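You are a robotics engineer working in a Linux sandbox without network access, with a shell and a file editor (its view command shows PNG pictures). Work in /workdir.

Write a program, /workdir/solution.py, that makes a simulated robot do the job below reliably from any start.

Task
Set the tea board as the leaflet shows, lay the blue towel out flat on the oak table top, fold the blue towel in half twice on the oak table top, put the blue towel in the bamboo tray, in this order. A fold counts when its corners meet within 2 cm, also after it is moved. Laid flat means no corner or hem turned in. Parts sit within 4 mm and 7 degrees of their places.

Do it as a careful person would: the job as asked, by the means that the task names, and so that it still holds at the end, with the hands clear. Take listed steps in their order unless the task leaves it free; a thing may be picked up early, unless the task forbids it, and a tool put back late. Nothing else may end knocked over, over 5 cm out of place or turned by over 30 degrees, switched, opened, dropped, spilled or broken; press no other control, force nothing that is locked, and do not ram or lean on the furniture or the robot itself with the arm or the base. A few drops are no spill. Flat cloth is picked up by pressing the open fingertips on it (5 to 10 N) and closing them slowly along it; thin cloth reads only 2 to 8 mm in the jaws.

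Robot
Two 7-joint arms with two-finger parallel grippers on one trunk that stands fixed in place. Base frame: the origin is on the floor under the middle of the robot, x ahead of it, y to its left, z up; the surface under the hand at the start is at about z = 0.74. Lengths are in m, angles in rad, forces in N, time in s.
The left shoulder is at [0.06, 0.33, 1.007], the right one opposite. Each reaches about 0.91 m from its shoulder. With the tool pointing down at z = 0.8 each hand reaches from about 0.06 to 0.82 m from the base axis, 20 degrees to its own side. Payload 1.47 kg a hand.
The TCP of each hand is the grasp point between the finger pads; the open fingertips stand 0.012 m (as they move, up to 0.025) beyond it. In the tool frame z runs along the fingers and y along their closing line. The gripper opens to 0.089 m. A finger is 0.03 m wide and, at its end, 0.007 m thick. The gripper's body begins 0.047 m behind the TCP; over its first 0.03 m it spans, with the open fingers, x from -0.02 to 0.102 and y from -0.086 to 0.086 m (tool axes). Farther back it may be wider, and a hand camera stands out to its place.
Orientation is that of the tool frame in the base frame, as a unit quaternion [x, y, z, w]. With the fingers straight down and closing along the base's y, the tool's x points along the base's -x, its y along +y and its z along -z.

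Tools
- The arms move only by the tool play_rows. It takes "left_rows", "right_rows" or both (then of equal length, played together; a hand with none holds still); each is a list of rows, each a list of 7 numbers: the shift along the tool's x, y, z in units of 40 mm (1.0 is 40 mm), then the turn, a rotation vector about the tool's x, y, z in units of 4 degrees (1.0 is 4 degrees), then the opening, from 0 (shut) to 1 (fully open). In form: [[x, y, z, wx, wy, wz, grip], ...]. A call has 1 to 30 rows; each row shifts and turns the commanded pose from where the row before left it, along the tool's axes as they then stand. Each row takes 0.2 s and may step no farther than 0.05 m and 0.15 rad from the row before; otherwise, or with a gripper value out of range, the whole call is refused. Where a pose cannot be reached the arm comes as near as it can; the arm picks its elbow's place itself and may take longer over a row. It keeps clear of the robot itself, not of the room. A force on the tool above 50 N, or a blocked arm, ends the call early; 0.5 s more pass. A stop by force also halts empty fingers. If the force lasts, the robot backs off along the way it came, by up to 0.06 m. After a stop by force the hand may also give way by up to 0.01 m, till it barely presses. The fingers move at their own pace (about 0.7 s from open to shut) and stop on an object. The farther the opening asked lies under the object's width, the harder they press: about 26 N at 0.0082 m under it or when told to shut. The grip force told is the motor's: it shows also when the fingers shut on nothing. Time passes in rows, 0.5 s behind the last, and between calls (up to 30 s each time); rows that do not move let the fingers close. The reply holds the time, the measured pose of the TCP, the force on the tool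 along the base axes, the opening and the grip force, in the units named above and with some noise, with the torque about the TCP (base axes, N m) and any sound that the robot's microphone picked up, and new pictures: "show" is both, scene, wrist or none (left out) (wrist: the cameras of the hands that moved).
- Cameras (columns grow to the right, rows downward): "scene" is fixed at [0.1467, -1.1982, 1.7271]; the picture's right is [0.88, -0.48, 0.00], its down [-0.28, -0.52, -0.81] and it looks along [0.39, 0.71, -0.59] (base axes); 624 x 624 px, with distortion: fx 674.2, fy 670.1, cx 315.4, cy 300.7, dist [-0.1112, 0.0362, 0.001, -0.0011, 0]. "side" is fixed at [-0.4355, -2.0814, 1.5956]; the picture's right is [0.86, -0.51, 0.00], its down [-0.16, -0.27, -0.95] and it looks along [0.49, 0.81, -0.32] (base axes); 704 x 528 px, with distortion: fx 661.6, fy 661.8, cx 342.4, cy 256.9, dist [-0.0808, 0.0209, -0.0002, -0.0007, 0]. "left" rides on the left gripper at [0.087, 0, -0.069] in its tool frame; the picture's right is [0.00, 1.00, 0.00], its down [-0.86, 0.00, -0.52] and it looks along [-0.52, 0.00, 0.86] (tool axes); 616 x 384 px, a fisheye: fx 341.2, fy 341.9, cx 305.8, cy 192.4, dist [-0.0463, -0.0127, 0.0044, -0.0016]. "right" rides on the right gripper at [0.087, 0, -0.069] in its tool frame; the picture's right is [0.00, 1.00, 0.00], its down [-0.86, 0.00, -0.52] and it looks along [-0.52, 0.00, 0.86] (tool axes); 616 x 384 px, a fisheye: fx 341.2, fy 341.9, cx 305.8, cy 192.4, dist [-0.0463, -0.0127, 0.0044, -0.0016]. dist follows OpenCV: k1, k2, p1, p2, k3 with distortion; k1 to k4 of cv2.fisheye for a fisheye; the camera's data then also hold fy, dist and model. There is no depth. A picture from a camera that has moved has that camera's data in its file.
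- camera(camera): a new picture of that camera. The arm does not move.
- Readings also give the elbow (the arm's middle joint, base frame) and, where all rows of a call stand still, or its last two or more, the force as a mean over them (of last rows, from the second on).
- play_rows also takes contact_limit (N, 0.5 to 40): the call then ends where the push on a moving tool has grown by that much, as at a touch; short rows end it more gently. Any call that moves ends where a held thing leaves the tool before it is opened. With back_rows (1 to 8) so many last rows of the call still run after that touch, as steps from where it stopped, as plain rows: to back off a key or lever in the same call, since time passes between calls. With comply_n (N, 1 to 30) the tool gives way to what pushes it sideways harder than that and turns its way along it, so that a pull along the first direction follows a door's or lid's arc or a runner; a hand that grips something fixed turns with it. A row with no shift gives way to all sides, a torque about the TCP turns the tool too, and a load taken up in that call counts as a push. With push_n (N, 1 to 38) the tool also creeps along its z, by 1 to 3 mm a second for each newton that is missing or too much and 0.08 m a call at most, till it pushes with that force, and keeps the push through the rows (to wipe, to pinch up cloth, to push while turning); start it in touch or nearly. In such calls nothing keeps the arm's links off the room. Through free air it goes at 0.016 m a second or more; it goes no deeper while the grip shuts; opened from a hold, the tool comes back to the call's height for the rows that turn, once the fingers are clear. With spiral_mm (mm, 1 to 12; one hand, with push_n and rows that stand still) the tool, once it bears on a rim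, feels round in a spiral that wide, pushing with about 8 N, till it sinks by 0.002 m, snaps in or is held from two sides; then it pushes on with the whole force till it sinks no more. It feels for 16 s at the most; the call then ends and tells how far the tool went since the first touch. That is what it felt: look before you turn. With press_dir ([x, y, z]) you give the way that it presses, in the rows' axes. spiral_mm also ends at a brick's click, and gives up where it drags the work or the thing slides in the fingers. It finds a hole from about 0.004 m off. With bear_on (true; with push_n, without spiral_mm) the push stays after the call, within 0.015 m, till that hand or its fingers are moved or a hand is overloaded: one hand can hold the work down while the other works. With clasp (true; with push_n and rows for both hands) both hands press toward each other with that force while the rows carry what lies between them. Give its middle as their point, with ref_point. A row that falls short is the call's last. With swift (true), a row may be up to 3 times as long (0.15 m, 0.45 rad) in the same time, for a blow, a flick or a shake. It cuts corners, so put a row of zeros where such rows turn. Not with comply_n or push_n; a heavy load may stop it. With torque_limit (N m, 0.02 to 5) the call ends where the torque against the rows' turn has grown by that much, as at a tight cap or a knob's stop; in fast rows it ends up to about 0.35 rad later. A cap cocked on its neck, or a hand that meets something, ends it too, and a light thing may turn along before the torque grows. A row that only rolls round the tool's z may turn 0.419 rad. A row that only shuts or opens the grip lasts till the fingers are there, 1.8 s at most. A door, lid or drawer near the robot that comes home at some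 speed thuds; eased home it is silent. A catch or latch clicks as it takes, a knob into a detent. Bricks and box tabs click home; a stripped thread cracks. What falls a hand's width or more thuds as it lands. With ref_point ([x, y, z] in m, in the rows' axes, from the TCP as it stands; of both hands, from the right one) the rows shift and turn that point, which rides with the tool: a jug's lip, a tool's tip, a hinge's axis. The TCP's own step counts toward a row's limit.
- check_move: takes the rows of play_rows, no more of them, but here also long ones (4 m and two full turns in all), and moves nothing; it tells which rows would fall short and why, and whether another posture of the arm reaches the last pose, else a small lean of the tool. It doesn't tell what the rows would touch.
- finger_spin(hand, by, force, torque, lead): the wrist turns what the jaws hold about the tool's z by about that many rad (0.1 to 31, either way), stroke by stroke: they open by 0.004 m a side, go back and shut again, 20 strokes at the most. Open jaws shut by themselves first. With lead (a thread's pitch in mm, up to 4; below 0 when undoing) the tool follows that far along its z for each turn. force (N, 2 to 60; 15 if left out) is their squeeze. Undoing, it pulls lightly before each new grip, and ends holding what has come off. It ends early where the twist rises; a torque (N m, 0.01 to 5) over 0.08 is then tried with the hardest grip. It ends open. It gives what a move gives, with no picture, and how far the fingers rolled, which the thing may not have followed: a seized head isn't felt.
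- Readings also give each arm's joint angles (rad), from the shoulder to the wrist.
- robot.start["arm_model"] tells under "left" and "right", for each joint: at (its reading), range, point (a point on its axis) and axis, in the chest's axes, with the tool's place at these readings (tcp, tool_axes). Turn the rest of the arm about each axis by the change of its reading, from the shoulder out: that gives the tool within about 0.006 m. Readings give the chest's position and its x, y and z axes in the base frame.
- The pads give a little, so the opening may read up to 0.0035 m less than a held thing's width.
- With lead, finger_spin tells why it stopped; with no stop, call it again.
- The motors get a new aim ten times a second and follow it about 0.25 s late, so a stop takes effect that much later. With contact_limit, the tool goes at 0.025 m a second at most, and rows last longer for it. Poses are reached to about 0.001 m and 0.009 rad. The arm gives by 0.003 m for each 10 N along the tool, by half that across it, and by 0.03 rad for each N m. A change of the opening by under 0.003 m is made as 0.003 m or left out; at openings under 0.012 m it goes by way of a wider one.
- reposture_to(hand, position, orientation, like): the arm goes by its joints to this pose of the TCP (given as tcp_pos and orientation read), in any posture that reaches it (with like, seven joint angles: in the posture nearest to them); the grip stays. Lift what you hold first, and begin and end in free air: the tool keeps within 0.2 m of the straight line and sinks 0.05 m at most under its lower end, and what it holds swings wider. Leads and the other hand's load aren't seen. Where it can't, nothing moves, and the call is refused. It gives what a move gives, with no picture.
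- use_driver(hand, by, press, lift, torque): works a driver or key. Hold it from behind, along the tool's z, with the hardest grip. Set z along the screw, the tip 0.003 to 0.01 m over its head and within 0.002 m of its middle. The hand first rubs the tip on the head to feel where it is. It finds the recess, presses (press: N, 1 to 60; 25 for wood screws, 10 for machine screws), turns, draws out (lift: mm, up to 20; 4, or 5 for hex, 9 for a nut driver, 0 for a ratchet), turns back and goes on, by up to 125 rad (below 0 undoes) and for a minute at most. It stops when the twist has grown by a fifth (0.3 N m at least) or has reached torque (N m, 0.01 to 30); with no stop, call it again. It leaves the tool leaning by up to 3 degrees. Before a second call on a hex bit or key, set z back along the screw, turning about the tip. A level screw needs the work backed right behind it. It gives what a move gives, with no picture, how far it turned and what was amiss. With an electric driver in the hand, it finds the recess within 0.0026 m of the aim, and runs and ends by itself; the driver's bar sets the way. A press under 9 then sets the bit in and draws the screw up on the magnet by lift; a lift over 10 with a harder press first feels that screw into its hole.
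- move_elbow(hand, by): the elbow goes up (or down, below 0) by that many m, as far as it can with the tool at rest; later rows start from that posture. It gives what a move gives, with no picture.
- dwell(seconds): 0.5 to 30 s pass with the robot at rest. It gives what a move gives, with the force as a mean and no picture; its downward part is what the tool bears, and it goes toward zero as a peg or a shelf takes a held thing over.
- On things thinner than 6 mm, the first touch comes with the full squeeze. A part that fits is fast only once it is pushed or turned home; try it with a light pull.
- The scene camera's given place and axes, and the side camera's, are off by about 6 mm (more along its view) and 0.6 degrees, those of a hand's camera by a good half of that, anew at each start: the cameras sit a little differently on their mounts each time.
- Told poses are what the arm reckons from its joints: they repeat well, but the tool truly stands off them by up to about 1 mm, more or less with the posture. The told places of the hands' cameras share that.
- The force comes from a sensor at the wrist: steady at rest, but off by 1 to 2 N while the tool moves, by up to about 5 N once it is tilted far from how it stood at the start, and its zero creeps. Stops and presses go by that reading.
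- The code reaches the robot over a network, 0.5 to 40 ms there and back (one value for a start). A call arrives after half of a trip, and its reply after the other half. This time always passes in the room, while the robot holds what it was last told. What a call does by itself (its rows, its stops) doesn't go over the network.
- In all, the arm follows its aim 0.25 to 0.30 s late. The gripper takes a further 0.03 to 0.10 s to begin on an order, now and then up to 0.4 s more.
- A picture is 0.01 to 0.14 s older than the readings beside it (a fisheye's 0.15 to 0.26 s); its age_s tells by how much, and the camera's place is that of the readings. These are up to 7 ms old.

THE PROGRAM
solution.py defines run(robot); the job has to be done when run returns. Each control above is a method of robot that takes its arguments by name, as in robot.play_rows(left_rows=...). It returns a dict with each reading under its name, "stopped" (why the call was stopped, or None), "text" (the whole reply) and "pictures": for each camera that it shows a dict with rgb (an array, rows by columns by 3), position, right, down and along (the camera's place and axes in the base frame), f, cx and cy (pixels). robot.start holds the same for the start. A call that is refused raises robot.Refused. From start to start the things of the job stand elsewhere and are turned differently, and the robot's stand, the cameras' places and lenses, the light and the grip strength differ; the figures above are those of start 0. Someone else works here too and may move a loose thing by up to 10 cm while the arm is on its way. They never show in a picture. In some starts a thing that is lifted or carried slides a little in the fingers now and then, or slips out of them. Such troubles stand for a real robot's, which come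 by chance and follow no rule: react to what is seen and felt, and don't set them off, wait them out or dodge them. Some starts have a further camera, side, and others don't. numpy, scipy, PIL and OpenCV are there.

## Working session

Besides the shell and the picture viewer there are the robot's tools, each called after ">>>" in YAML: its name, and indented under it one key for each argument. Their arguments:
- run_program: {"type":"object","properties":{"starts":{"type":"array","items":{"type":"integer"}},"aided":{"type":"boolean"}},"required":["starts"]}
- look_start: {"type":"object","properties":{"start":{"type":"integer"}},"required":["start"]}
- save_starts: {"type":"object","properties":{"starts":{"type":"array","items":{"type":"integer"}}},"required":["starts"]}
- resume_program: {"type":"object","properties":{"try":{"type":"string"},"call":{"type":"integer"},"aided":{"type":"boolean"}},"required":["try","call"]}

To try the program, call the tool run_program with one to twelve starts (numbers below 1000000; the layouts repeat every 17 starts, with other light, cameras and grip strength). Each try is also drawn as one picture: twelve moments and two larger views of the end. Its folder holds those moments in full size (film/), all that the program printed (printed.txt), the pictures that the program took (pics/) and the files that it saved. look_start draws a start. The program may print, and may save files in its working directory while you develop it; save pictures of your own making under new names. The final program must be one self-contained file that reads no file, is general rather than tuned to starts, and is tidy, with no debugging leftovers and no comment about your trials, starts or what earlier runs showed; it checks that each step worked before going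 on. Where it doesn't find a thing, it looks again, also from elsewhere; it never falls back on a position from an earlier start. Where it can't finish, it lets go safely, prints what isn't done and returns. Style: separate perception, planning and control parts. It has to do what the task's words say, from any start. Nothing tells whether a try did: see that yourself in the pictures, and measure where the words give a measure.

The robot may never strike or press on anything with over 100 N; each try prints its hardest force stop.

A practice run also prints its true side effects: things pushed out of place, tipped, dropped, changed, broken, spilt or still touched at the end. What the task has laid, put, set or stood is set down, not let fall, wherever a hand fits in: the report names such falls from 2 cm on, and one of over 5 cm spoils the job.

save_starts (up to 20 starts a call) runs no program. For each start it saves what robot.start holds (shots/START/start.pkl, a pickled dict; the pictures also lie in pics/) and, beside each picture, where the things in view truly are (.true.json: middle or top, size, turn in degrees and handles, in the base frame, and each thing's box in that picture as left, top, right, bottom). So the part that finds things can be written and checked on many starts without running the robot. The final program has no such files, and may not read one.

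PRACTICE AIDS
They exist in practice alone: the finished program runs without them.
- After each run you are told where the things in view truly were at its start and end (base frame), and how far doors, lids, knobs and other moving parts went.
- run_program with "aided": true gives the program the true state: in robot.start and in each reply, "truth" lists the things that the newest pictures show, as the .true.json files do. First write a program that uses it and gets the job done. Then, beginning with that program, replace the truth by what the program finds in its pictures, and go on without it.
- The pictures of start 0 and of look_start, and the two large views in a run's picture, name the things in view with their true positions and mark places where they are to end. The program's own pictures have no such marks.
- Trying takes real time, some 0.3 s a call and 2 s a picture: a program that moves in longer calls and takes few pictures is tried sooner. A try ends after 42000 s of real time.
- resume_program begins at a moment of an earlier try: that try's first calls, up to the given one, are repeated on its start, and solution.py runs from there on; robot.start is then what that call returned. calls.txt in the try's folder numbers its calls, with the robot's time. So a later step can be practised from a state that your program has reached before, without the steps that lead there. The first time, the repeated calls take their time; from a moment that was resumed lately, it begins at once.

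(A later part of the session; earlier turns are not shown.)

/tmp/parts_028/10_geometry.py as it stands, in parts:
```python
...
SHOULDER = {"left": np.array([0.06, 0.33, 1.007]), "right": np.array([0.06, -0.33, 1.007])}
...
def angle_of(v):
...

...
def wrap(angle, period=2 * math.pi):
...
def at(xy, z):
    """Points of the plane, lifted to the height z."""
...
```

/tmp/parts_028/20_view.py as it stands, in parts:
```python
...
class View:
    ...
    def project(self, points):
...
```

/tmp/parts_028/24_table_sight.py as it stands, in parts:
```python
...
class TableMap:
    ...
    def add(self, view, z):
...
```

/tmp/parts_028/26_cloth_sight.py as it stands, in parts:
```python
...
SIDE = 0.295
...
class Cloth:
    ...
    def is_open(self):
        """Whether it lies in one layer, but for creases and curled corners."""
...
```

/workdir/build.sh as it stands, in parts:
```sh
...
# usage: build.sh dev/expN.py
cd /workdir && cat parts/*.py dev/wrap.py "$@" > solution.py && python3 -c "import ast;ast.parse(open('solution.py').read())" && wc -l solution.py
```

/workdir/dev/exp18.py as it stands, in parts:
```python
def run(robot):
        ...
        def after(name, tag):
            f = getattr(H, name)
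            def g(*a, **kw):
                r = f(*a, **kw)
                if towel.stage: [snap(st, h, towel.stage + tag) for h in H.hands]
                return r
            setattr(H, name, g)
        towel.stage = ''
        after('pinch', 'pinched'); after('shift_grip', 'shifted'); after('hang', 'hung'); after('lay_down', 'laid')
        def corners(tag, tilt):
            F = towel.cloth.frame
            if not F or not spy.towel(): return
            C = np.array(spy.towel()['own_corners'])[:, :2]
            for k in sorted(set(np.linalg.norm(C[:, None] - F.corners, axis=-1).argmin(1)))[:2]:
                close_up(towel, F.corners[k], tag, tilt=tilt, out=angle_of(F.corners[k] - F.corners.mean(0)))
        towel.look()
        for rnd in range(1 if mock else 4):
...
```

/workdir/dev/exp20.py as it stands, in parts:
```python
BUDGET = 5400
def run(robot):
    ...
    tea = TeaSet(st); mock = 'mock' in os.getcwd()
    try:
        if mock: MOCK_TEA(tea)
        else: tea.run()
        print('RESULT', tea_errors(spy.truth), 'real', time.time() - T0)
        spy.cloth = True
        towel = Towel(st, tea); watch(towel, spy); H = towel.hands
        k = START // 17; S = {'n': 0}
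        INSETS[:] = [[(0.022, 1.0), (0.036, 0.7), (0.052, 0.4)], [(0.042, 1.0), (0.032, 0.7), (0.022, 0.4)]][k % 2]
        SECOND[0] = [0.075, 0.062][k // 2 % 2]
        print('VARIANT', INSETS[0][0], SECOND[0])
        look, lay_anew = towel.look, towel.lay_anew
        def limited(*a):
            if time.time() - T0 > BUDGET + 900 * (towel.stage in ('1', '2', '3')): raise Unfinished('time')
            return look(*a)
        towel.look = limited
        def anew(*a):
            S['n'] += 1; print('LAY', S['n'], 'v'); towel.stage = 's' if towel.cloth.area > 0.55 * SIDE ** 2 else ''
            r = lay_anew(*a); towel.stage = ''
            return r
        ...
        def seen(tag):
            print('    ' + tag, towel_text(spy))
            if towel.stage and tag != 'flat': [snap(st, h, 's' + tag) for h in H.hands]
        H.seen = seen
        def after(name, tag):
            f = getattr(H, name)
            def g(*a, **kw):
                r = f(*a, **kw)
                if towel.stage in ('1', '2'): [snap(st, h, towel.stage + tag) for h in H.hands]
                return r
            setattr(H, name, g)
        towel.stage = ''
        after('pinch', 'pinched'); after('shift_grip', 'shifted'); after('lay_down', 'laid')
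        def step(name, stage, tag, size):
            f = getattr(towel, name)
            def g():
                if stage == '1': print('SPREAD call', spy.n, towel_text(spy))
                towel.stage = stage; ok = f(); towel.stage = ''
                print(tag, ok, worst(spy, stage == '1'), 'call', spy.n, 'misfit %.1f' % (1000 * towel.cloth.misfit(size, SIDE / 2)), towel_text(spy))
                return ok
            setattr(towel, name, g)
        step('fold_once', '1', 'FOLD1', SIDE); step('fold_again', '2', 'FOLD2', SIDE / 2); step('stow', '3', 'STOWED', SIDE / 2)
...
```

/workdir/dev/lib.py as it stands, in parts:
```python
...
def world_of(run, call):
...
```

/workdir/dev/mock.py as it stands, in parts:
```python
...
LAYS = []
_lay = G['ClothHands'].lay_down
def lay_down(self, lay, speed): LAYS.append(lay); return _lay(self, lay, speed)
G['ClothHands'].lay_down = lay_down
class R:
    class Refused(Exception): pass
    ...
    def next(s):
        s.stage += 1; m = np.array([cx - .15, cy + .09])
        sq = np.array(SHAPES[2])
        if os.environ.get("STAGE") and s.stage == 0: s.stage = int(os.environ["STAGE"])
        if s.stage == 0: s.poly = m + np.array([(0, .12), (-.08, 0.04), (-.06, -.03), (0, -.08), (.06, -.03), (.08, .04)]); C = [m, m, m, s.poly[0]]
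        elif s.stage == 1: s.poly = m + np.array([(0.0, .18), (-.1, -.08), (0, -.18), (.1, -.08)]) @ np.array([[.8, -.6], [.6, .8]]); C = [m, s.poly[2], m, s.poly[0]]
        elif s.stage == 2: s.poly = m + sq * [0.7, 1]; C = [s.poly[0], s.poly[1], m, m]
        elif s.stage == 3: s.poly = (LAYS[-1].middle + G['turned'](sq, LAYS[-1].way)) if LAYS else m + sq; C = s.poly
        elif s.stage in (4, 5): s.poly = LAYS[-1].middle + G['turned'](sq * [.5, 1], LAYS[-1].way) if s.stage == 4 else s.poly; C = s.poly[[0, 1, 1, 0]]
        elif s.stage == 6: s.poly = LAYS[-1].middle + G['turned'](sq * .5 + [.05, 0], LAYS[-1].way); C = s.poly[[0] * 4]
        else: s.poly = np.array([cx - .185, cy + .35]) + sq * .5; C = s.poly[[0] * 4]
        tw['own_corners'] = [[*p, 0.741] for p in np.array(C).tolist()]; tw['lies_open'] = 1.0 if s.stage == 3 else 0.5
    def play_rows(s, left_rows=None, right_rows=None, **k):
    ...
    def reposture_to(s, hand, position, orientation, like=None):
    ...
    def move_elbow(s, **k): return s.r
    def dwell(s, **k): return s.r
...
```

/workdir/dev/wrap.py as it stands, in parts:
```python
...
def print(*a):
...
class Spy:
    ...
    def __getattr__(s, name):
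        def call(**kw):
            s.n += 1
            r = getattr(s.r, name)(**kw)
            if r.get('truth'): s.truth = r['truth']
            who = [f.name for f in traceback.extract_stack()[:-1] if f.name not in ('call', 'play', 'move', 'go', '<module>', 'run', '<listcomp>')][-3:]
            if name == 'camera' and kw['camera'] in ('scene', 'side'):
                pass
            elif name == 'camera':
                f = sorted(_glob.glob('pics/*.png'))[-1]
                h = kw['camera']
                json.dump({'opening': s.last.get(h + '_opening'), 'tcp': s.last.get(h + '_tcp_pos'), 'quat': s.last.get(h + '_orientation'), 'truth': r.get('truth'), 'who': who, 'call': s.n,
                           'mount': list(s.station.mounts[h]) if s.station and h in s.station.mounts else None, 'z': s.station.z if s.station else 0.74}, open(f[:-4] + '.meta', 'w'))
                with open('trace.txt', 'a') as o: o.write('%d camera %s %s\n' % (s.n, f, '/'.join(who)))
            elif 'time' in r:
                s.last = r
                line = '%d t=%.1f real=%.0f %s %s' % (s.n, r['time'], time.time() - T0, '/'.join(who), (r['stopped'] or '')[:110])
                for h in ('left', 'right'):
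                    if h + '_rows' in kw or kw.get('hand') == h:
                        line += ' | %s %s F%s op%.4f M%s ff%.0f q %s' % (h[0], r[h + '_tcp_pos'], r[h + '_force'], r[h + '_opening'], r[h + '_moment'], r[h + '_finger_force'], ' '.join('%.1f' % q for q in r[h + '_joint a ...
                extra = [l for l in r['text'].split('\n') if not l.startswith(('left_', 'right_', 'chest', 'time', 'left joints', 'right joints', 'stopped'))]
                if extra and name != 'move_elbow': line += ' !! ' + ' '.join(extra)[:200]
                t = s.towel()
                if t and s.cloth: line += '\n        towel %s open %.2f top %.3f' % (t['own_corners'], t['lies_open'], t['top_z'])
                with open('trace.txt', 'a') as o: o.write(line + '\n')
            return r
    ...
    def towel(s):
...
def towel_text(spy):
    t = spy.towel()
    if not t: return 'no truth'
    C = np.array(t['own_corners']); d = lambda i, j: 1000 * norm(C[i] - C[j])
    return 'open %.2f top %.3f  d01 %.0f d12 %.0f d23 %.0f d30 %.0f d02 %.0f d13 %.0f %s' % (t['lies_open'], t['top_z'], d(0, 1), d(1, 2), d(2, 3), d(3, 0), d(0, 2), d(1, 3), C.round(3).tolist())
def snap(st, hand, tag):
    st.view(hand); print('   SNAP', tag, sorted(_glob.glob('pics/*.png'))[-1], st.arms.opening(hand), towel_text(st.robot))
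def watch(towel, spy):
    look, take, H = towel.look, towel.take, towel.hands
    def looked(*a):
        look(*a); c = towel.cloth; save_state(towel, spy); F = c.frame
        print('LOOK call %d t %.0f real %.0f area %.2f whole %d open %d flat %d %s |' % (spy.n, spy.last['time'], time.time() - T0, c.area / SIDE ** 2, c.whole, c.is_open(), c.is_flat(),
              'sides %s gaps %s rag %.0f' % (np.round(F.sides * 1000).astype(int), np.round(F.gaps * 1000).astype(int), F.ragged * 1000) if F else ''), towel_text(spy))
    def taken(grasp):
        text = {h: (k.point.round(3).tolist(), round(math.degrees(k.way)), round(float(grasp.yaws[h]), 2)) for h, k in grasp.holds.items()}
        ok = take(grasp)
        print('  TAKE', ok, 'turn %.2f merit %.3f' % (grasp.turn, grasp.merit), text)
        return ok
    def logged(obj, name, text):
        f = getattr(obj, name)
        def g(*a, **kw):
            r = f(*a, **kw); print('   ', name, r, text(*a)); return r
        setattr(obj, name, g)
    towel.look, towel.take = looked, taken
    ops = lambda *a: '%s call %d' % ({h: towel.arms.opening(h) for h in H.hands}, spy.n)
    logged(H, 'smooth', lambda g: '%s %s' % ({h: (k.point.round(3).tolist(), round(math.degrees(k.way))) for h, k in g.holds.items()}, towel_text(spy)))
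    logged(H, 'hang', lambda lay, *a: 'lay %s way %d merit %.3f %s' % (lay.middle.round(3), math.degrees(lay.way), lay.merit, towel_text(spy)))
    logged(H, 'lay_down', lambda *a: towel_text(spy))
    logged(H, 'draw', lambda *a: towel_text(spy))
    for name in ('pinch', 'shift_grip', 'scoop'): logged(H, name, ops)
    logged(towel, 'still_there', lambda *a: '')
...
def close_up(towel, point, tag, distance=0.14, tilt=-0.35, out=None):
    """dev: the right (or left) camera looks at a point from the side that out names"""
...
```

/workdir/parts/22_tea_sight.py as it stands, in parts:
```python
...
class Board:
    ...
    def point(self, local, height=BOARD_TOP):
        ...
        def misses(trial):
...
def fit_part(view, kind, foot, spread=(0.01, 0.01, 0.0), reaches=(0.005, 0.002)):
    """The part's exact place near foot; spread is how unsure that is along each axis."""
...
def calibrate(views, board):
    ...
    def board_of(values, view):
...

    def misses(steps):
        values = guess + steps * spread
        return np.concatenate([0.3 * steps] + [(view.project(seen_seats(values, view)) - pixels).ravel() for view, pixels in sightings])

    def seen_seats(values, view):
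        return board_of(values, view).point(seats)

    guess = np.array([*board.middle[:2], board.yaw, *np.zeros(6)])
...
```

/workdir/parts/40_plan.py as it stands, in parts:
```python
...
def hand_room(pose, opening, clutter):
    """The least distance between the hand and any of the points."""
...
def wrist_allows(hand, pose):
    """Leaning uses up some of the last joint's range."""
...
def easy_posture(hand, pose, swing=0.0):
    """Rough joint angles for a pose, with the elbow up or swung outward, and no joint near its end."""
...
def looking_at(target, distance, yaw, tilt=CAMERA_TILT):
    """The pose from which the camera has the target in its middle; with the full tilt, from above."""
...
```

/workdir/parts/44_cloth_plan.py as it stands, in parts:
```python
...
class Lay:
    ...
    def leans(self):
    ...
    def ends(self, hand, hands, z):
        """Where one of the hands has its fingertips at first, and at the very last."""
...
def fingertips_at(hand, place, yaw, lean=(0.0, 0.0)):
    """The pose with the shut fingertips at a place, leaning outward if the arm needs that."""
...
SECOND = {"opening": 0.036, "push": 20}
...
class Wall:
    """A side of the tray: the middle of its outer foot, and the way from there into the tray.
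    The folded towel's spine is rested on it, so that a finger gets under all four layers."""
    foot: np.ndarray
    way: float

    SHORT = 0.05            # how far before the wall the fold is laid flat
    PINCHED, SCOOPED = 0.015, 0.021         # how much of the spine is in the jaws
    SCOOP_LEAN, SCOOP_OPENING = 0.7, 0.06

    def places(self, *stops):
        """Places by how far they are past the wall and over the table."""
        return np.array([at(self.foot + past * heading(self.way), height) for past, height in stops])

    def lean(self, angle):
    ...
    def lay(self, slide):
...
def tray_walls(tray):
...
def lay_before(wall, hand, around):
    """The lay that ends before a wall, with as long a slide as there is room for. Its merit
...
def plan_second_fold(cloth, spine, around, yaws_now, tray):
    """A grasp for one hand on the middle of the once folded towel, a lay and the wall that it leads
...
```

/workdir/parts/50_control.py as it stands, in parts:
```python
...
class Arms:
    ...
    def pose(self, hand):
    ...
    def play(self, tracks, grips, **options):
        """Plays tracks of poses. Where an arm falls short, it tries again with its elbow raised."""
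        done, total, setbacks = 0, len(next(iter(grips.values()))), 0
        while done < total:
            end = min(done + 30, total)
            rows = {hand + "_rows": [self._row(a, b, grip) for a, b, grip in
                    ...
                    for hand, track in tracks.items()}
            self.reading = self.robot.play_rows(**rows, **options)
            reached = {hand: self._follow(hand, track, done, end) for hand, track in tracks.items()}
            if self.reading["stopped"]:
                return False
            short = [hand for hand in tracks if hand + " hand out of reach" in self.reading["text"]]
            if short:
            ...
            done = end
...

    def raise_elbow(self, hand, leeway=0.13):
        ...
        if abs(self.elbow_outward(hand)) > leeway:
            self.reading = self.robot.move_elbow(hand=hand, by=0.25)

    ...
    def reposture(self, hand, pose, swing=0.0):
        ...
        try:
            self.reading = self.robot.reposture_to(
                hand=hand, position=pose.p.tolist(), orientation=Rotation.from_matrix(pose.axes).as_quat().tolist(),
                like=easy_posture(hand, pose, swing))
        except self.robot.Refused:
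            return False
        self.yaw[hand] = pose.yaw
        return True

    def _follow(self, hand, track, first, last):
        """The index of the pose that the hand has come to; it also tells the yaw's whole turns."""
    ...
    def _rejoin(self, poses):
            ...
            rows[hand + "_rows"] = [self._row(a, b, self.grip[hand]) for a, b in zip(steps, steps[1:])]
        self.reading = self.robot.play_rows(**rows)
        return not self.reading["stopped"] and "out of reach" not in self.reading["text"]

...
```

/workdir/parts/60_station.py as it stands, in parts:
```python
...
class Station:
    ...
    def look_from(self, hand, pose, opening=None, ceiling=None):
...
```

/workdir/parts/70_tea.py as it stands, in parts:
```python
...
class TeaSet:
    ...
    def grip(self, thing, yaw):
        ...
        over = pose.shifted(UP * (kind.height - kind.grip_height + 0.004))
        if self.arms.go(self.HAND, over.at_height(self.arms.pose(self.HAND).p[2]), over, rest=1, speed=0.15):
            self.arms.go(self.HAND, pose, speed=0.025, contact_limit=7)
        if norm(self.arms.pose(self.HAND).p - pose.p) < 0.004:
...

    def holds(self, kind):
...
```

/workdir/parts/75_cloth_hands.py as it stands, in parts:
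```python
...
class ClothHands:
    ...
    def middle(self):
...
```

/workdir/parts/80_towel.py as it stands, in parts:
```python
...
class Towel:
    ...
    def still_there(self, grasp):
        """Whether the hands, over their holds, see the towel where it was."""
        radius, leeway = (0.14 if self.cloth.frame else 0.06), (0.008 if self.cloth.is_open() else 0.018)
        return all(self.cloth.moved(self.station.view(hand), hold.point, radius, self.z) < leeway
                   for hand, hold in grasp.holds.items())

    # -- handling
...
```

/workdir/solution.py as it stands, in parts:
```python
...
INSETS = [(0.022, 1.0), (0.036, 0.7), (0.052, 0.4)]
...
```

```bash
cd /workdir; python3 - <<'E'
def sub(path, old, new, count=1):
    s=open(path).read(); assert old in s, (path, old); open(path,'w').write(s.replace(old,new,count))
P='parts/22_tea_sight.py'
sub(P,'''    def misses(steps):
        values = guess + steps * spread
        return np.concatenate([0.3 * steps] + [(view.project(seen_seats(values, view)) - pixels).ravel() for view, pixels in sightings])

    def seen_seats(values, view):
        return board_of(values, view).point(seats)
''','''    def misses(steps):
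        places = [board_of(guess + steps * spread, view).point(seats) for view, _ in sightings]
        return np.concatenate([0.3 * steps] + [(view.project(points) - pixels).ravel()
                                               for points, (view, pixels) in zip(places, sightings)])
''')
P='parts/80_towel.py'
sub(P,'''        """Whether the hands, over their holds, see the towel where it was."""
        radius, leeway = (0.14 if self.cloth.frame else 0.06), (0.008 if self.cloth.is_open() else 0.018)
        return all(self.cloth.moved(self.station.view(hand), hold.point, radius, self.z) < leeway
                   for hand, hold in grasp.holds.items())
''','''        """Whether a hand, over its hold, sees the towel where it was. Only the right camera's seat is known well."""
        hand = max(grasp.holds)
        radius, leeway = (0.14, 0.008) if self.cloth.frame else (0.06, 0.018)
        moved = self.cloth.moved(self.station.view(hand), grasp.holds[hand].point, radius, self.z)
        print("    moved", hand, round(moved * 1000, 1), round(leeway * 1000))
        return moved < max(leeway, 0.014 * (hand == "left")) + 0.003 * self.misses
''')
P='parts/70_tea.py'
sub(P,'''over, rest=1, speed=0.15):
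            self.arms.go''','''over, rest=2, speed=0.15):
            last = fit_part(self.station.view(self.HAND), kind, thing.foot)
            print("   last look", kind.name, np.round((last.foot - thing.foot) * 1000, 1), round(last.quality, 2))
            self.arms.go''')
P='parts/50_control.py'
sub(P,'''            self.reading = self.robot.play_rows(**rows, **options)
            reached = {hand: self._follow(hand, track, done, end) for hand, track in tracks.items()}
            if self.reading["stopped"]:
                return False
''','''            unhindered = self._call(self.robot.play_rows, **rows, **options)
            reached = {hand: self._follow(hand, track, done, end) for hand, track in tracks.items()}
            if not unhindered:
                return False
''')
sub(P,'''            self.reading = self.robot.move_elbow(hand=hand, by=0.25)''','''            self._call(self.robot.move_elbow, hand=hand, by=0.25)''')
sub(P,'''        try:
            self.reading = self.robot.reposture_to(
                hand=hand, position=pose.p.tolist(), orientation=Rotation.from_matrix(pose.axes).as_quat().tolist(),
                like=easy_posture(hand, pose, swing))
        except self.robot.Refused:
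            return False
        self.yaw[hand] = pose.yaw
        return True
''','''        arrived = self._call(self.robot.reposture_to, hand=hand, position=pose.p.tolist(),
                             orientation=Rotation.from_matrix(pose.axes).as_quat().tolist(), like=easy_posture(hand, pose, swing))
        if arrived:
            self.yaw[hand] = pose.yaw
        return arrived

    def _call(self, control, **arguments):
        """True if a call ran to its end. One that is refused may have been broken off, so the readings are renewed."""
        try:
            self.reading = control(**arguments)
        except self.robot.Refused:
            self.reading = self.robot.dwell(seconds=0.5)
            return False
        return not self.reading["stopped"]
''')
sub(P,'''        self.reading = self.robot.play_rows(**rows)
        return not self.reading["stopped"] and "out of reach" not in self.reading["text"]''','''        return self._call(self.robot.play_rows, **rows) and "out of reach" not in self.reading["text"]''')
sub('dev/wrap.py',"for name in ('pinch', 'shift_grip', 'scoop')","for name in ('pinch', 'scoop')")
sub('dev/wrap.py',"""            r = getattr(s.r, name)(**kw)
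""","""            try: r = getattr(s.r, name)(**kw)
            except s.Refused as e:
                print('REFUSED', s.n, name, e); raise
""")
sub('dev/wrap.py',"'lay %s way %d merit %.3f %s' % (lay.middle.round(3), math.degrees(lay.way), lay.merit,","'lay %s way %d merit %.3f slide %.3f %s' % (lay.middle.round(3), math.degrees(lay.way), lay.merit, lay.slide,")
s=open('dev/exp20.py').read()
s=s.replace('BUDGET = 5400','BUDGET = 4300')
a,b=s.index("        INSETS[:]"),s.index("        look, lay_anew")
s=s[:a]+'''        SECOND['push'], SECOND['opening'] = [(20, 0.036), (14, 0.034), (24, 0.042)][k % 3]
        print('VARIANT', SECOND['push'], SECOND['opening'])
'''+s[b:]
s=s.replace("after('shift_grip', 'shifted'); ","after('hang', 'hung'); ")
s=s.replace("""            if towel.stage and tag != 'flat': [snap(st, h, 's' + tag) for h in H.hands]
""","")
s=s.replace("""                return ok
            setattr(towel, name, g)""","""                t = spy.towel()
                if stage != '1' and t and not mock and towel.cloth.area < 0.4 * SIDE ** 2:
                    C = np.median(np.array(t['own_corners'])[:, :2], 0); out = angle_of(C - towel.cloth.middle)
                    close_up(towel, C, stage + 'corner', 0.13, -0.45, out)
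                    st.look_from('right', looking_at(at(towel.cloth.middle, st.z), 0.26, angle_of(towel.cloth.middle - SHOULDER['right'][:2]) - math.pi, 0.7)); print('   SNAP', stage + 'near', sorted(_glob.glob('pics/*.png'))[-1])
                return ok
            setattr(towel, name, g)""")
open('dev/exp22.py','w').write(s)
E
grep -n "reposture" runs/031_start1020/trace.txt | head -3; head -3 runs/031_start1020/trace.txt | cut -c1-300; ./build.sh dev/exp22.py; for s in 0 2 3 5 7 9 11 13 16; do echo == $s; python3 dev/mock.py $s x | tail -7 | cut -c1-120; done
```

```text
1:1 t=2.2 real=5 _run_module_as_main/_run_code/reposture  | l [0.3603, 0.3297, 1.0397] F[0.2, 0.1, -0.1] op0.0890 M[-0.02, 0.04, -0.01] ff0 q 0.4 -0.7 -0.3 2.4 -0.2 1.4 -2.7
2:2 t=4.0 real=9 _run_module_as_main/_run_code/reposture  | r [0.3604, -0.3299, 1.04] F[-0.3, -0.1, 0.0] op0.0890 M[0.02, -0.05, 0.0] ff0 q 0.5 -0.7 -0.3 2.4 -0.2 1.4 -2.7
26:26 t=59.5 real=181 travel/unwind/reposture  | r [0.3602, -0.33, 1.0404] F[-0.3, 0.2, -0.1] op0.0890 M[-0.02, -0.05, 0.02] ff0 q 0.0 -0.6 -0.0 2.4 -0.0 1.4 0.0
1 t=2.2 real=5 _run_module_as_main/_run_code/reposture  | l [0.3603, 0.3297, 1.0397] F[0.2, 0.1, -0.1] op0.0890 M[-0.02, 0.04, -0.01] ff0 q 0.4 -0.7 -0.3 2.4 -0.2 1.4 -2.7
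2 t=4.0 real=9 _run_module_as_main/_run_code/reposture  | r [0.3604, -0.3299, 1.04] F[-0.3, -0.1, 0.0] op0.0890 M[0.02, -0.05, 0.0] ff0 q 0.5 -0.7 -0.3 2.4 -0.2 1.4 -2.7
3 t=6.6 real=14 lookout/look_from/travel  | r [0.4089, 0.0196, 1.0689] F[0.2, 0.7, 0.8] op0.0890 M[-0.09, -0.02, 0.05] ff0 q 0.7 0.3 -0.1 1.3 0.3 1.8 -2.5
2431 solution.py
== 0
    hang True lay [ 0.52 -0.06] way 239 merit -0.026 slide 0.075
    hang True lay [ 0.52 -0.06] way 239 merit -0.026 slide 0.075
    hang True lay [ 0.52 -0.06] way 239 merit -0.026 slide 0.075
    hang True lay [ 0.52 -0.06] way 239 merit -0.026 slide 0.075
    hang True lay [ 0.52 -0.06] way 239 merit -0.026 slide 0.075
    hang True lay [ 0.52 -0.06] way 239 merit -0.026 slide 0.075

== 2
    hang True lay [ 0.37 -0.01] way 239 merit -0.020 slide 0.075
    hang True lay [ 0.37 -0.01] way 239 merit -0.020 slide 0.075
    hang True lay [ 0.37 -0.01] way 239 merit -0.020 slide 0.075
    hang True lay [ 0.37 -0.01] way 239 merit -0.020 slide 0.075
    hang True lay [ 0.37 -0.01] way 239 merit -0.020 slide 0.075
    hang True lay [ 0.37 -0.01] way 239 merit -0.020 slide 0.075

== 3
    hang True lay [0.4  0.18] way 225 merit -0.018 slide 0.075
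    hang True lay [0.4  0.18] way 225 merit -0.018 slide 0.075
    hang True lay [0.4  0.18] way 225 merit -0.018 slide 0.075
    hang True lay [0.4  0.18] way 225 merit -0.018 slide 0.075
    hang True lay [0.4  0.18] way 225 merit -0.018 slide 0.075
    hang True lay [0.4  0.18] way 225 merit -0.018 slide 0.075

== 5
Still running in the background as job /tmp/bash_jobs.1000/336c7086adf2 (pid 13539).
```

```bash
kill -- -$(cat /tmp/bash_jobs.1000/336c7086adf2/pid); cd /workdir; python3 - <<'E'
s=open('dev/mock.py').read()
s=s.replace("        s.stage += 1; m =","        s.stage += 1 + (s.stage == 4); m =")
s=s.replace("def lay_down(self, lay, speed): LAYS.append(lay);","def lay_down(self, lay, speed):\n    assert len(LAYS) < 8\n    LAYS.append(lay);")
open('dev/mock.py','w').write(s)
E
for s in 0 2 3 5 7 9 11 13 16; do echo == $s; STAGE=3 timeout 60 python3 dev/mock.py $s x | tail -7 | cut -c1-120; done
```

```text
== 0
  File "solution.py", line 2143, in hang_and_lay
  File "solution.py", line 2405, in g
  File "solution.py", line 2347, in g
  File "/workdir/dev/mock.py", line 17, in lay_down
AssertionError
FAILED AssertionError()

== 2
  File "solution.py", line 2143, in hang_and_lay
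  File "solution.py", line 2405, in g
  File "solution.py", line 2347, in g
  File "/workdir/dev/mock.py", line 17, in lay_down
AssertionError
FAILED AssertionError()

== 3
  File "solution.py", line 2143, in hang_and_lay
  File "solution.py", line 2405, in g
  File "solution.py", line 2347, in g
  File "/workdir/dev/mock.py", line 17, in lay_down
AssertionError
FAILED AssertionError()

== 5
  File "solution.py", line 2143, in hang_and_lay
  File "solution.py", line 2405, in g
  File "solution.py", line 2347, in g
  File "/workdir/dev/mock.py", line 17, in lay_down
AssertionError
FAILED AssertionError()

== 7
  File "solution.py", line 2143, in hang_and_lay
  File "solution.py", line 2405, in g
  File "solution.py", line 2347, in g
  File "/workdir/dev/mock.py", line 17, in lay_down
AssertionError
FAILED AssertionError()

== 9
  File "solution.py", line 2143, in hang_and_lay
  File "solution.py", line 2405, in g
  File "solution.py", line 2347, in g
  File "/workdir/dev/mock.py", line 17, in lay_down
AssertionError
FAILED AssertionError()

== 11
  File "solution.py", line 2143, in hang_and_lay
  File "solution.py", line 2405, in g
  File "solution.py", line 2347, in g
  File "/workdir/dev/mock.py", line 17, in lay_down
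AssertionError
FAILED AssertionError()

== 13
  File "solution.py", line 2143, in hang_and_lay
  File "solution.py", line 2405, in g
  File "solution.py", line 2347, in g
  File "/workdir/dev/mock.py", line 17, in lay_down
AssertionError
FAILED AssertionError()

== 16
  File "solution.py", line 2143, in hang_and_lay
  File "solution.py", line 2405, in g
  File "solution.py", line 2347, in g
  File "/workdir/dev/mock.py", line 17, in lay_down
AssertionError
FAILED AssertionError()
```

```bash
cd /workdir; head -40 /tmp/mock_start0/log.txt | cut -c1-150; wc -l solution.py; grep -c "^$" solution.py; cat build.sh
```

```text
RESULT pot 221.5 z0.740 t0 yaw-91 | ser 268.8 z0.740 t0 | lid 165.5 z0.740 t0 | cup 279.2 z0.740 t0 | cup 254.3 z0.740 t0 | cup 240.6 z0.740 t0 | cup 
VARIANT 20 0.036
LOOK call 4 t 7 real 1 area 0.99 whole 1 open 1 flat 1 sides [293 293 292 293] gaps [2 0 1 1] rag 1 | open 1.00 top 0.800  d01 292 d12 292 d23 292 d30
SPREAD call 4 open 1.00 top 0.800  d01 292 d12 292 d23 292 d30 292 d02 413 d13 413 [[0.369, 0.146, 0.741], [0.369, -0.146, 0.741], [0.661, -0.146, 0.7
    moved right 0.0 8
    still_there True 
    pinch True {'right': 0.002, 'left': 0.002} call 10
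   SNAP 1pinched pics/004_right.png 0.002 open 1.00 top 0.800  d01 292 d12 292 d23 292 d30 292 d02 413 d13 413 [[0.369, 0.146, 0.741], [0.369, -0.146,
   SNAP 1pinched pics/005_left.png 0.002 open 1.00 top 0.800  d01 292 d12 292 d23 292 d30 292 d02 413 d13 413 [[0.369, 0.146, 0.741], [0.369, -0.146, 
  TAKE True turn 0.09 merit 0.028 {'right': ([0.495, -0.121], 0, -4.71), 'left': ([0.495, 0.122], 0, 1.57)}
    hang True lay [ 0.53  -0.045] way 5 merit -0.045 slide 0.075 open 1.00 top 0.800  d01 292 d12 292 d23 292 d30 292 d02 413 d13 413 [[0.369, 0.146, 
   SNAP 1hung pics/006_right.png 0.002 open 1.00 top 0.800  d01 292 d12 292 d23 292 d30 292 d02 413 d13 413 [[0.369, 0.146, 0.741], [0.369, -0.146, 0.
   SNAP 1hung pics/007_left.png 0.002 open 1.00 top 0.800  d01 292 d12 292 d23 292 d30 292 d02 413 d13 413 [[0.369, 0.146, 0.741], [0.369, -0.146, 0.7
    lay_down True open 1.00 top 0.800  d01 292 d12 292 d23 292 d30 292 d02 413 d13 413 [[0.369, 0.146, 0.741], [0.369, -0.146, 0.741], [0.661, -0.146,
   SNAP 1laid pics/008_right.png 0.002 open 1.00 top 0.800  d01 292 d12 292 d23 292 d30 292 d02 413 d13 413 [[0.369, 0.146, 0.741], [0.369, -0.146, 0.
   SNAP 1laid pics/009_left.png 0.002 open 1.00 top 0.800  d01 292 d12 292 d23 292 d30 292 d02 413 d13 413 [[0.369, 0.146, 0.741], [0.369, -0.146, 0.7
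LOOK call 23 t 35 real 1 area 0.50 whole 1 open 0 flat 0 sides [292 146 291 146] gaps [2 1 3 1] rag 2 | open 0.50 top 0.800  d01 292 d12 0 d23 292 d30
FOLD1 True 0.0 call 23 misfit 3.6 open 0.50 top 0.800  d01 292 d12 0 d23 292 d30 0 d02 292 d13 292 [[0.445, 0.094, 0.741], [0.47, -0.197, 0.741], [0.4
FOLD2 False 292.0 call 23 misfit 144.2 open 0.50 top 0.800  d01 292 d12 0 d23 292 d30 0 d02 292 d13 292 [[0.445, 0.094, 0.741], [0.47, -0.197, 0.741],
LAY 1 v
    moved right 0.0 8
    still_there True 
    pinch True {'right': 0.002} call 28
  TAKE True turn -0.71 merit 0.030 {'right': ([0.477, 0.067], -86, -3.07)}
    hang True lay [ 0.51  -0.095] way 75 merit -0.021 slide 0.075 open 0.50 top 0.800  d01 292 d12 0 d23 292 d30 0 d02 292 d13 292 [[0.445, 0.094, 0.7
    lay_down True open 0.50 top 0.800  d01 292 d12 0 d23 292 d30 0 d02 292 d13 292 [[0.445, 0.094, 0.741], [0.47, -0.197, 0.741], [0.47, -0.197, 0.741
    released open 0.50 top 0.800  d01 0 d12 0 d23 0 d30 0 d02 0 d13 0 [[0.434, -0.098, 0.741], [0.434, -0.098, 0.741], [0.434, -0.098, 0.741], [0.434,
LOOK call 38 t 62 real 3 area 0.25 whole 1 open 0 flat 0 sides [147 147 147 147] gaps [1 2 2 1] rag 1 | open 0.50 top 0.800  d01 0 d12 0 d23 0 d30 0 d
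LAY 2 v
    moved right 1.0 8
    still_there True 
    pinch True {'right': 0.002} call 43
  TAKE True turn 2.26 merit 0.030 {'right': ([0.57, -0.112], 166, -1.82)}
    hang True lay [ 0.51  -0.095] way 75 merit -0.021 slide 0.075 open 0.50 top 0.800  d01 0 d12 0 d23 0 d30 0 d02 0 d13 0 [[0.434, -0.098, 0.741], [0
    lay_down True open 0.50 top 0.800  d01 0 d12 0 d23 0 d30 0 d02 0 d13 0 [[0.434, -0.098, 0.741], [0.434, -0.098, 0.741], [0.434, -0.098, 0.741], [0
    released open 0.50 top 0.800  d01 0 d12 0 d23 0 d30 0 d02 0 d13 0 [[0.407, 0.333, 0.741], [0.407, 0.333, 0.741], [0.407, 0.333, 0.741], [0.407, 0.
LOOK call 53 t 94 real 5 area 0.13 whole 1 open 0 flat 0 sides [ 77 147  76 147] gaps [1 1 1 1] rag 1 | open 0.50 top 0.800  d01 0 d12 0 d23 0 d30 0 d
LAY 3 v
    moved left 10.6 8
    still_there True 
2431 solution.py
405
#!/bin/bash
# usage: build.sh dev/expN.py
cd /workdir && cat parts/*.py dev/wrap.py "$@" > solution.py && python3 -c "import ast;ast.parse(open('solution.py').read())" && wc -l solution.py
```

```bash
cd /workdir; cat > /tmp/p.py <<'E'
exec(open('/workdir/dev/lib.py').read())
import re
seen=set()
for d in sorted(glob.glob('/workdir/runs/03[01]_*')+glob.glob('/workdir/runs/02[89]_*'))[::-1]:
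    run=d.split('/')[-1]; s=int(run.split('start')[1])
    m=re.search(r'FOLD1 True \S+ call (\d+)',open(d+'/log.txt').read())
    if not m or s%17 in seen: continue
    try: around,tray,board,cloth,D=world_of(run,int(m.group(1)))
    except Exception as e: continue
    seen.add(s%17)
    out=[]
    for w,h in itertools.product(tray_walls(tray),SHOULDER):
        l=lay_before(w,h,around)
        if l.merit>-.4: out.append('%s w%d %.2f %.3f'%(h[0],np.degrees(wrap(w.way)),l.slide,l.merit))
    p=plan_second_fold(cloth,D['spine'],around,{'left':1.5,'right':-3},tray)
    print(s%17,run,out,p and (list(p[0].holds),round(p[0].turn,2),round(p[0].merit,3),p[1].slide,round(np.degrees(wrap(p[2].way)))))
E
python3 /tmp/p.py
```

```text
16 031_start1223 ['l w89 0.16 0.000', 'r w89 0.16 -0.226'] None
13 031_start1186 ['l w89 0.16 0.000', 'r w89 0.16 -0.250'] None
9 031_start1148 ['l w90 0.16 0.000', 'r w90 0.16 -0.300'] None
8 031_start1130 ['l w89 0.16 0.000', 'r w89 0.16 -0.155'] None
7 031_start1112 ['l w90 0.16 0.000', 'r w90 0.16 -0.253'] None
6 031_start1094 ['l w90 0.16 0.000', 'r w90 0.16 -0.255'] None
3 031_start1074 ['l w89 0.16 0.000', 'r w89 0.16 -0.337', 'l w179 0.07 -0.365'] None
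2 031_start1056 ['l w90 0.16 0.000', 'r w90 0.16 -0.188'] None
1 031_start1038 ['l w89 0.16 0.000', 'r w89 0.16 -0.227'] None
0 031_start1020 ['l w89 0.16 0.000', 'r w89 0.16 -0.204'] None
5 030_start923 ['l w90 0.16 0.000', 'r w90 0.16 -0.282'] None
4 030_start905 ['l w89 0.16 0.000', 'r w89 0.16 -0.255'] None
15 030_start848 ['l w89 0.16 0.000', 'r w89 0.16 -0.274'] None
12 028_start556 ['l w89 0.16 0.000', 'r w89 0.16 -0.254'] None
11 028_start538 ['l w89 0.16 0.000', 'r w89 0.16 -0.188'] None
```

```bash
cd /workdir; cat > /tmp/p2.py <<'E'
exec(open('/workdir/dev/lib.py').read())
import re
run='031_start1223'
m=re.search(r'FOLD1 True \S+ call (\d+)',open('/workdir/runs/'+run+'/log.txt').read())
around,tray,board,cloth,D=world_of(run,int(m.group(1)))
w=[w for w in tray_walls(tray) if abs(wrap(w.way)-1.57)<.2][0]
lay=lay_before(w,'left',around); print(lay)
for yaw in (0,3.14,6.28):
    last=fingertips_at('left',lay.ends('left',['left'],.74)[1],yaw,lay.leans()[-1]); print(last,hand_room(last,.04,around.clutter),wrist_allows('left',last))
E
python3 /tmp/p2.py
```

```text
Lay(length=0.1475, held=0.015, lean=0.6, onward=0.0, slide=0.16, middle=array([0.43094667, 0.08477189]), way=np.float64(1.570042514862746), slant=array([0., 0.]), merit=0.0)
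Pose(p=array([0.4310016 , 0.15763793, 0.77463339]), yaw=0, lean=array([-4.52287116e-04, -5.99999830e-01])) -0.001294313644688537 False
Pose(p=array([0.4310016 , 0.15763793, 0.77463339]), yaw=3.14, lean=array([-4.52287116e-04, -5.99999830e-01])) -0.0012955923888649454 True
Pose(p=array([0.4310016 , 0.15763793, 0.77463339]), yaw=6.28, lean=array([-4.52287116e-04, -5.99999830e-01])) -0.0013196090297818985 False
```

```bash
cd /workdir; sed -i 's/    SHORT = 0.05            #/    SHORT = 0.06            #/' parts/44_cloth_plan.py; python3 /tmp/p.py; ./build.sh dev/exp22.py;  for s in 0 3 11 13; do echo == $s; STAGE=3 timeout 60 python3 dev/mock.py $s x | tail -7 | cut -c1-120; done
```

```text
16 031_start1223 ['l w89 0.16 0.000', 'r w89 0.16 -0.226'] (['left'], np.float64(0.0), np.float64(0.011), 0.16, 90)
13 031_start1186 ['l w89 0.16 0.000', 'r w89 0.16 -0.250'] (['left'], np.float64(-0.0), np.float64(0.011), 0.16, 90)
9 031_start1148 ['l w90 0.16 0.000', 'r w90 0.16 -0.300'] (['left'], np.float64(0.01), np.float64(0.011), 0.16, 90)
8 031_start1130 ['l w89 0.16 0.000', 'r w89 0.16 -0.155'] (['left'], np.float64(-0.0), np.float64(0.011), 0.16, 90)
7 031_start1112 ['l w90 0.16 0.000', 'r w90 0.16 -0.253'] (['left'], np.float64(-0.08), np.float64(0.011), 0.16, 90)
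6 031_start1094 ['l w90 0.16 0.000', 'r w90 0.16 -0.255'] (['left'], np.float64(0.0), np.float64(0.011), 0.16, 90)
3 031_start1074 ['l w89 0.16 0.000', 'r w89 0.16 -0.337'] (['left'], np.float64(0.01), np.float64(0.011), 0.16, 90)
2 031_start1056 ['l w90 0.16 0.000', 'r w90 0.16 -0.188'] (['left'], np.float64(-0.0), np.float64(0.011), 0.16, 90)
1 031_start1038 ['l w89 0.16 0.000', 'r w89 0.16 -0.227'] (['left'], np.float64(0.01), np.float64(0.011), 0.16, 90)
0 031_start1020 ['l w89 0.16 -0.004', 'r w89 0.16 -0.204'] (['left'], np.float64(-0.1), np.float64(0.011), 0.16, 90)
5 030_start923 ['l w90 0.16 0.000', 'r w90 0.16 -0.282'] (['left'], np.float64(0.01), np.float64(0.011), 0.16, 91)
4 030_start905 ['l w89 0.16 0.000', 'r w89 0.16 -0.255'] (['left'], np.float64(-0.0), np.float64(0.011), 0.16, 90)
15 030_start848 ['l w89 0.16 0.000', 'r w89 0.16 -0.274'] (['left'], np.float64(-0.01), np.float64(0.011), 0.16, 90)
12 028_start556 ['l w89 0.16 0.000', 'r w89 0.16 -0.254'] (['left'], np.float64(-0.0), np.float64(0.011), 0.16, 89)
11 028_start538 ['l w89 0.16 0.000', 'r w89 0.16 -0.188'] (['left'], np.float64(-0.01), np.float64(0.011), 0.16, 90)
2431 solution.py
== 0
    hang True lay [ 0.53  -0.045] way 5 merit -0.045 slide 0.075
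FOLD1 True 0.0 call 23 misfit 3.6
    hang True lay [0.48  0.024] way 90 merit -0.004 slide 0.160
FOLD2 True 0.0 call 38 misfit 3.9
STOWED True 0.0 call 48 misfit 4.0

== 3
    hang True lay [0.43 0.2 ] way 0 merit -0.098 slide 0.075
FOLD1 True 0.0 call 21 misfit 4.0
    hang True lay [0.33  0.224] way 90 merit 0.000 slide 0.160
FOLD2 True 0.0 call 36 misfit 3.9
STOWED True 0.0 call 46 misfit 4.3

== 11
    hang True lay [0.4  0.02] way 0 merit -0.021 slide 0.075
FOLD1 True 0.0 call 23 misfit 4.7
    hang True lay [0.33  0.074] way 90 merit 0.000 slide 0.160
FOLD2 True 0.0 call 38 misfit 2.4
STOWED True 0.0 call 48 misfit 5.1

== 13
    hang True lay [0.53 0.  ] way 0 merit -0.035 slide 0.075
FOLD1 True 0.0 call 23 misfit 4.0
    hang True lay [0.48  0.074] way 90 merit 0.000 slide 0.160
FOLD2 True 0.0 call 38 misfit 3.4
STOWED True 0.0 call 48 misfit 4.8
```

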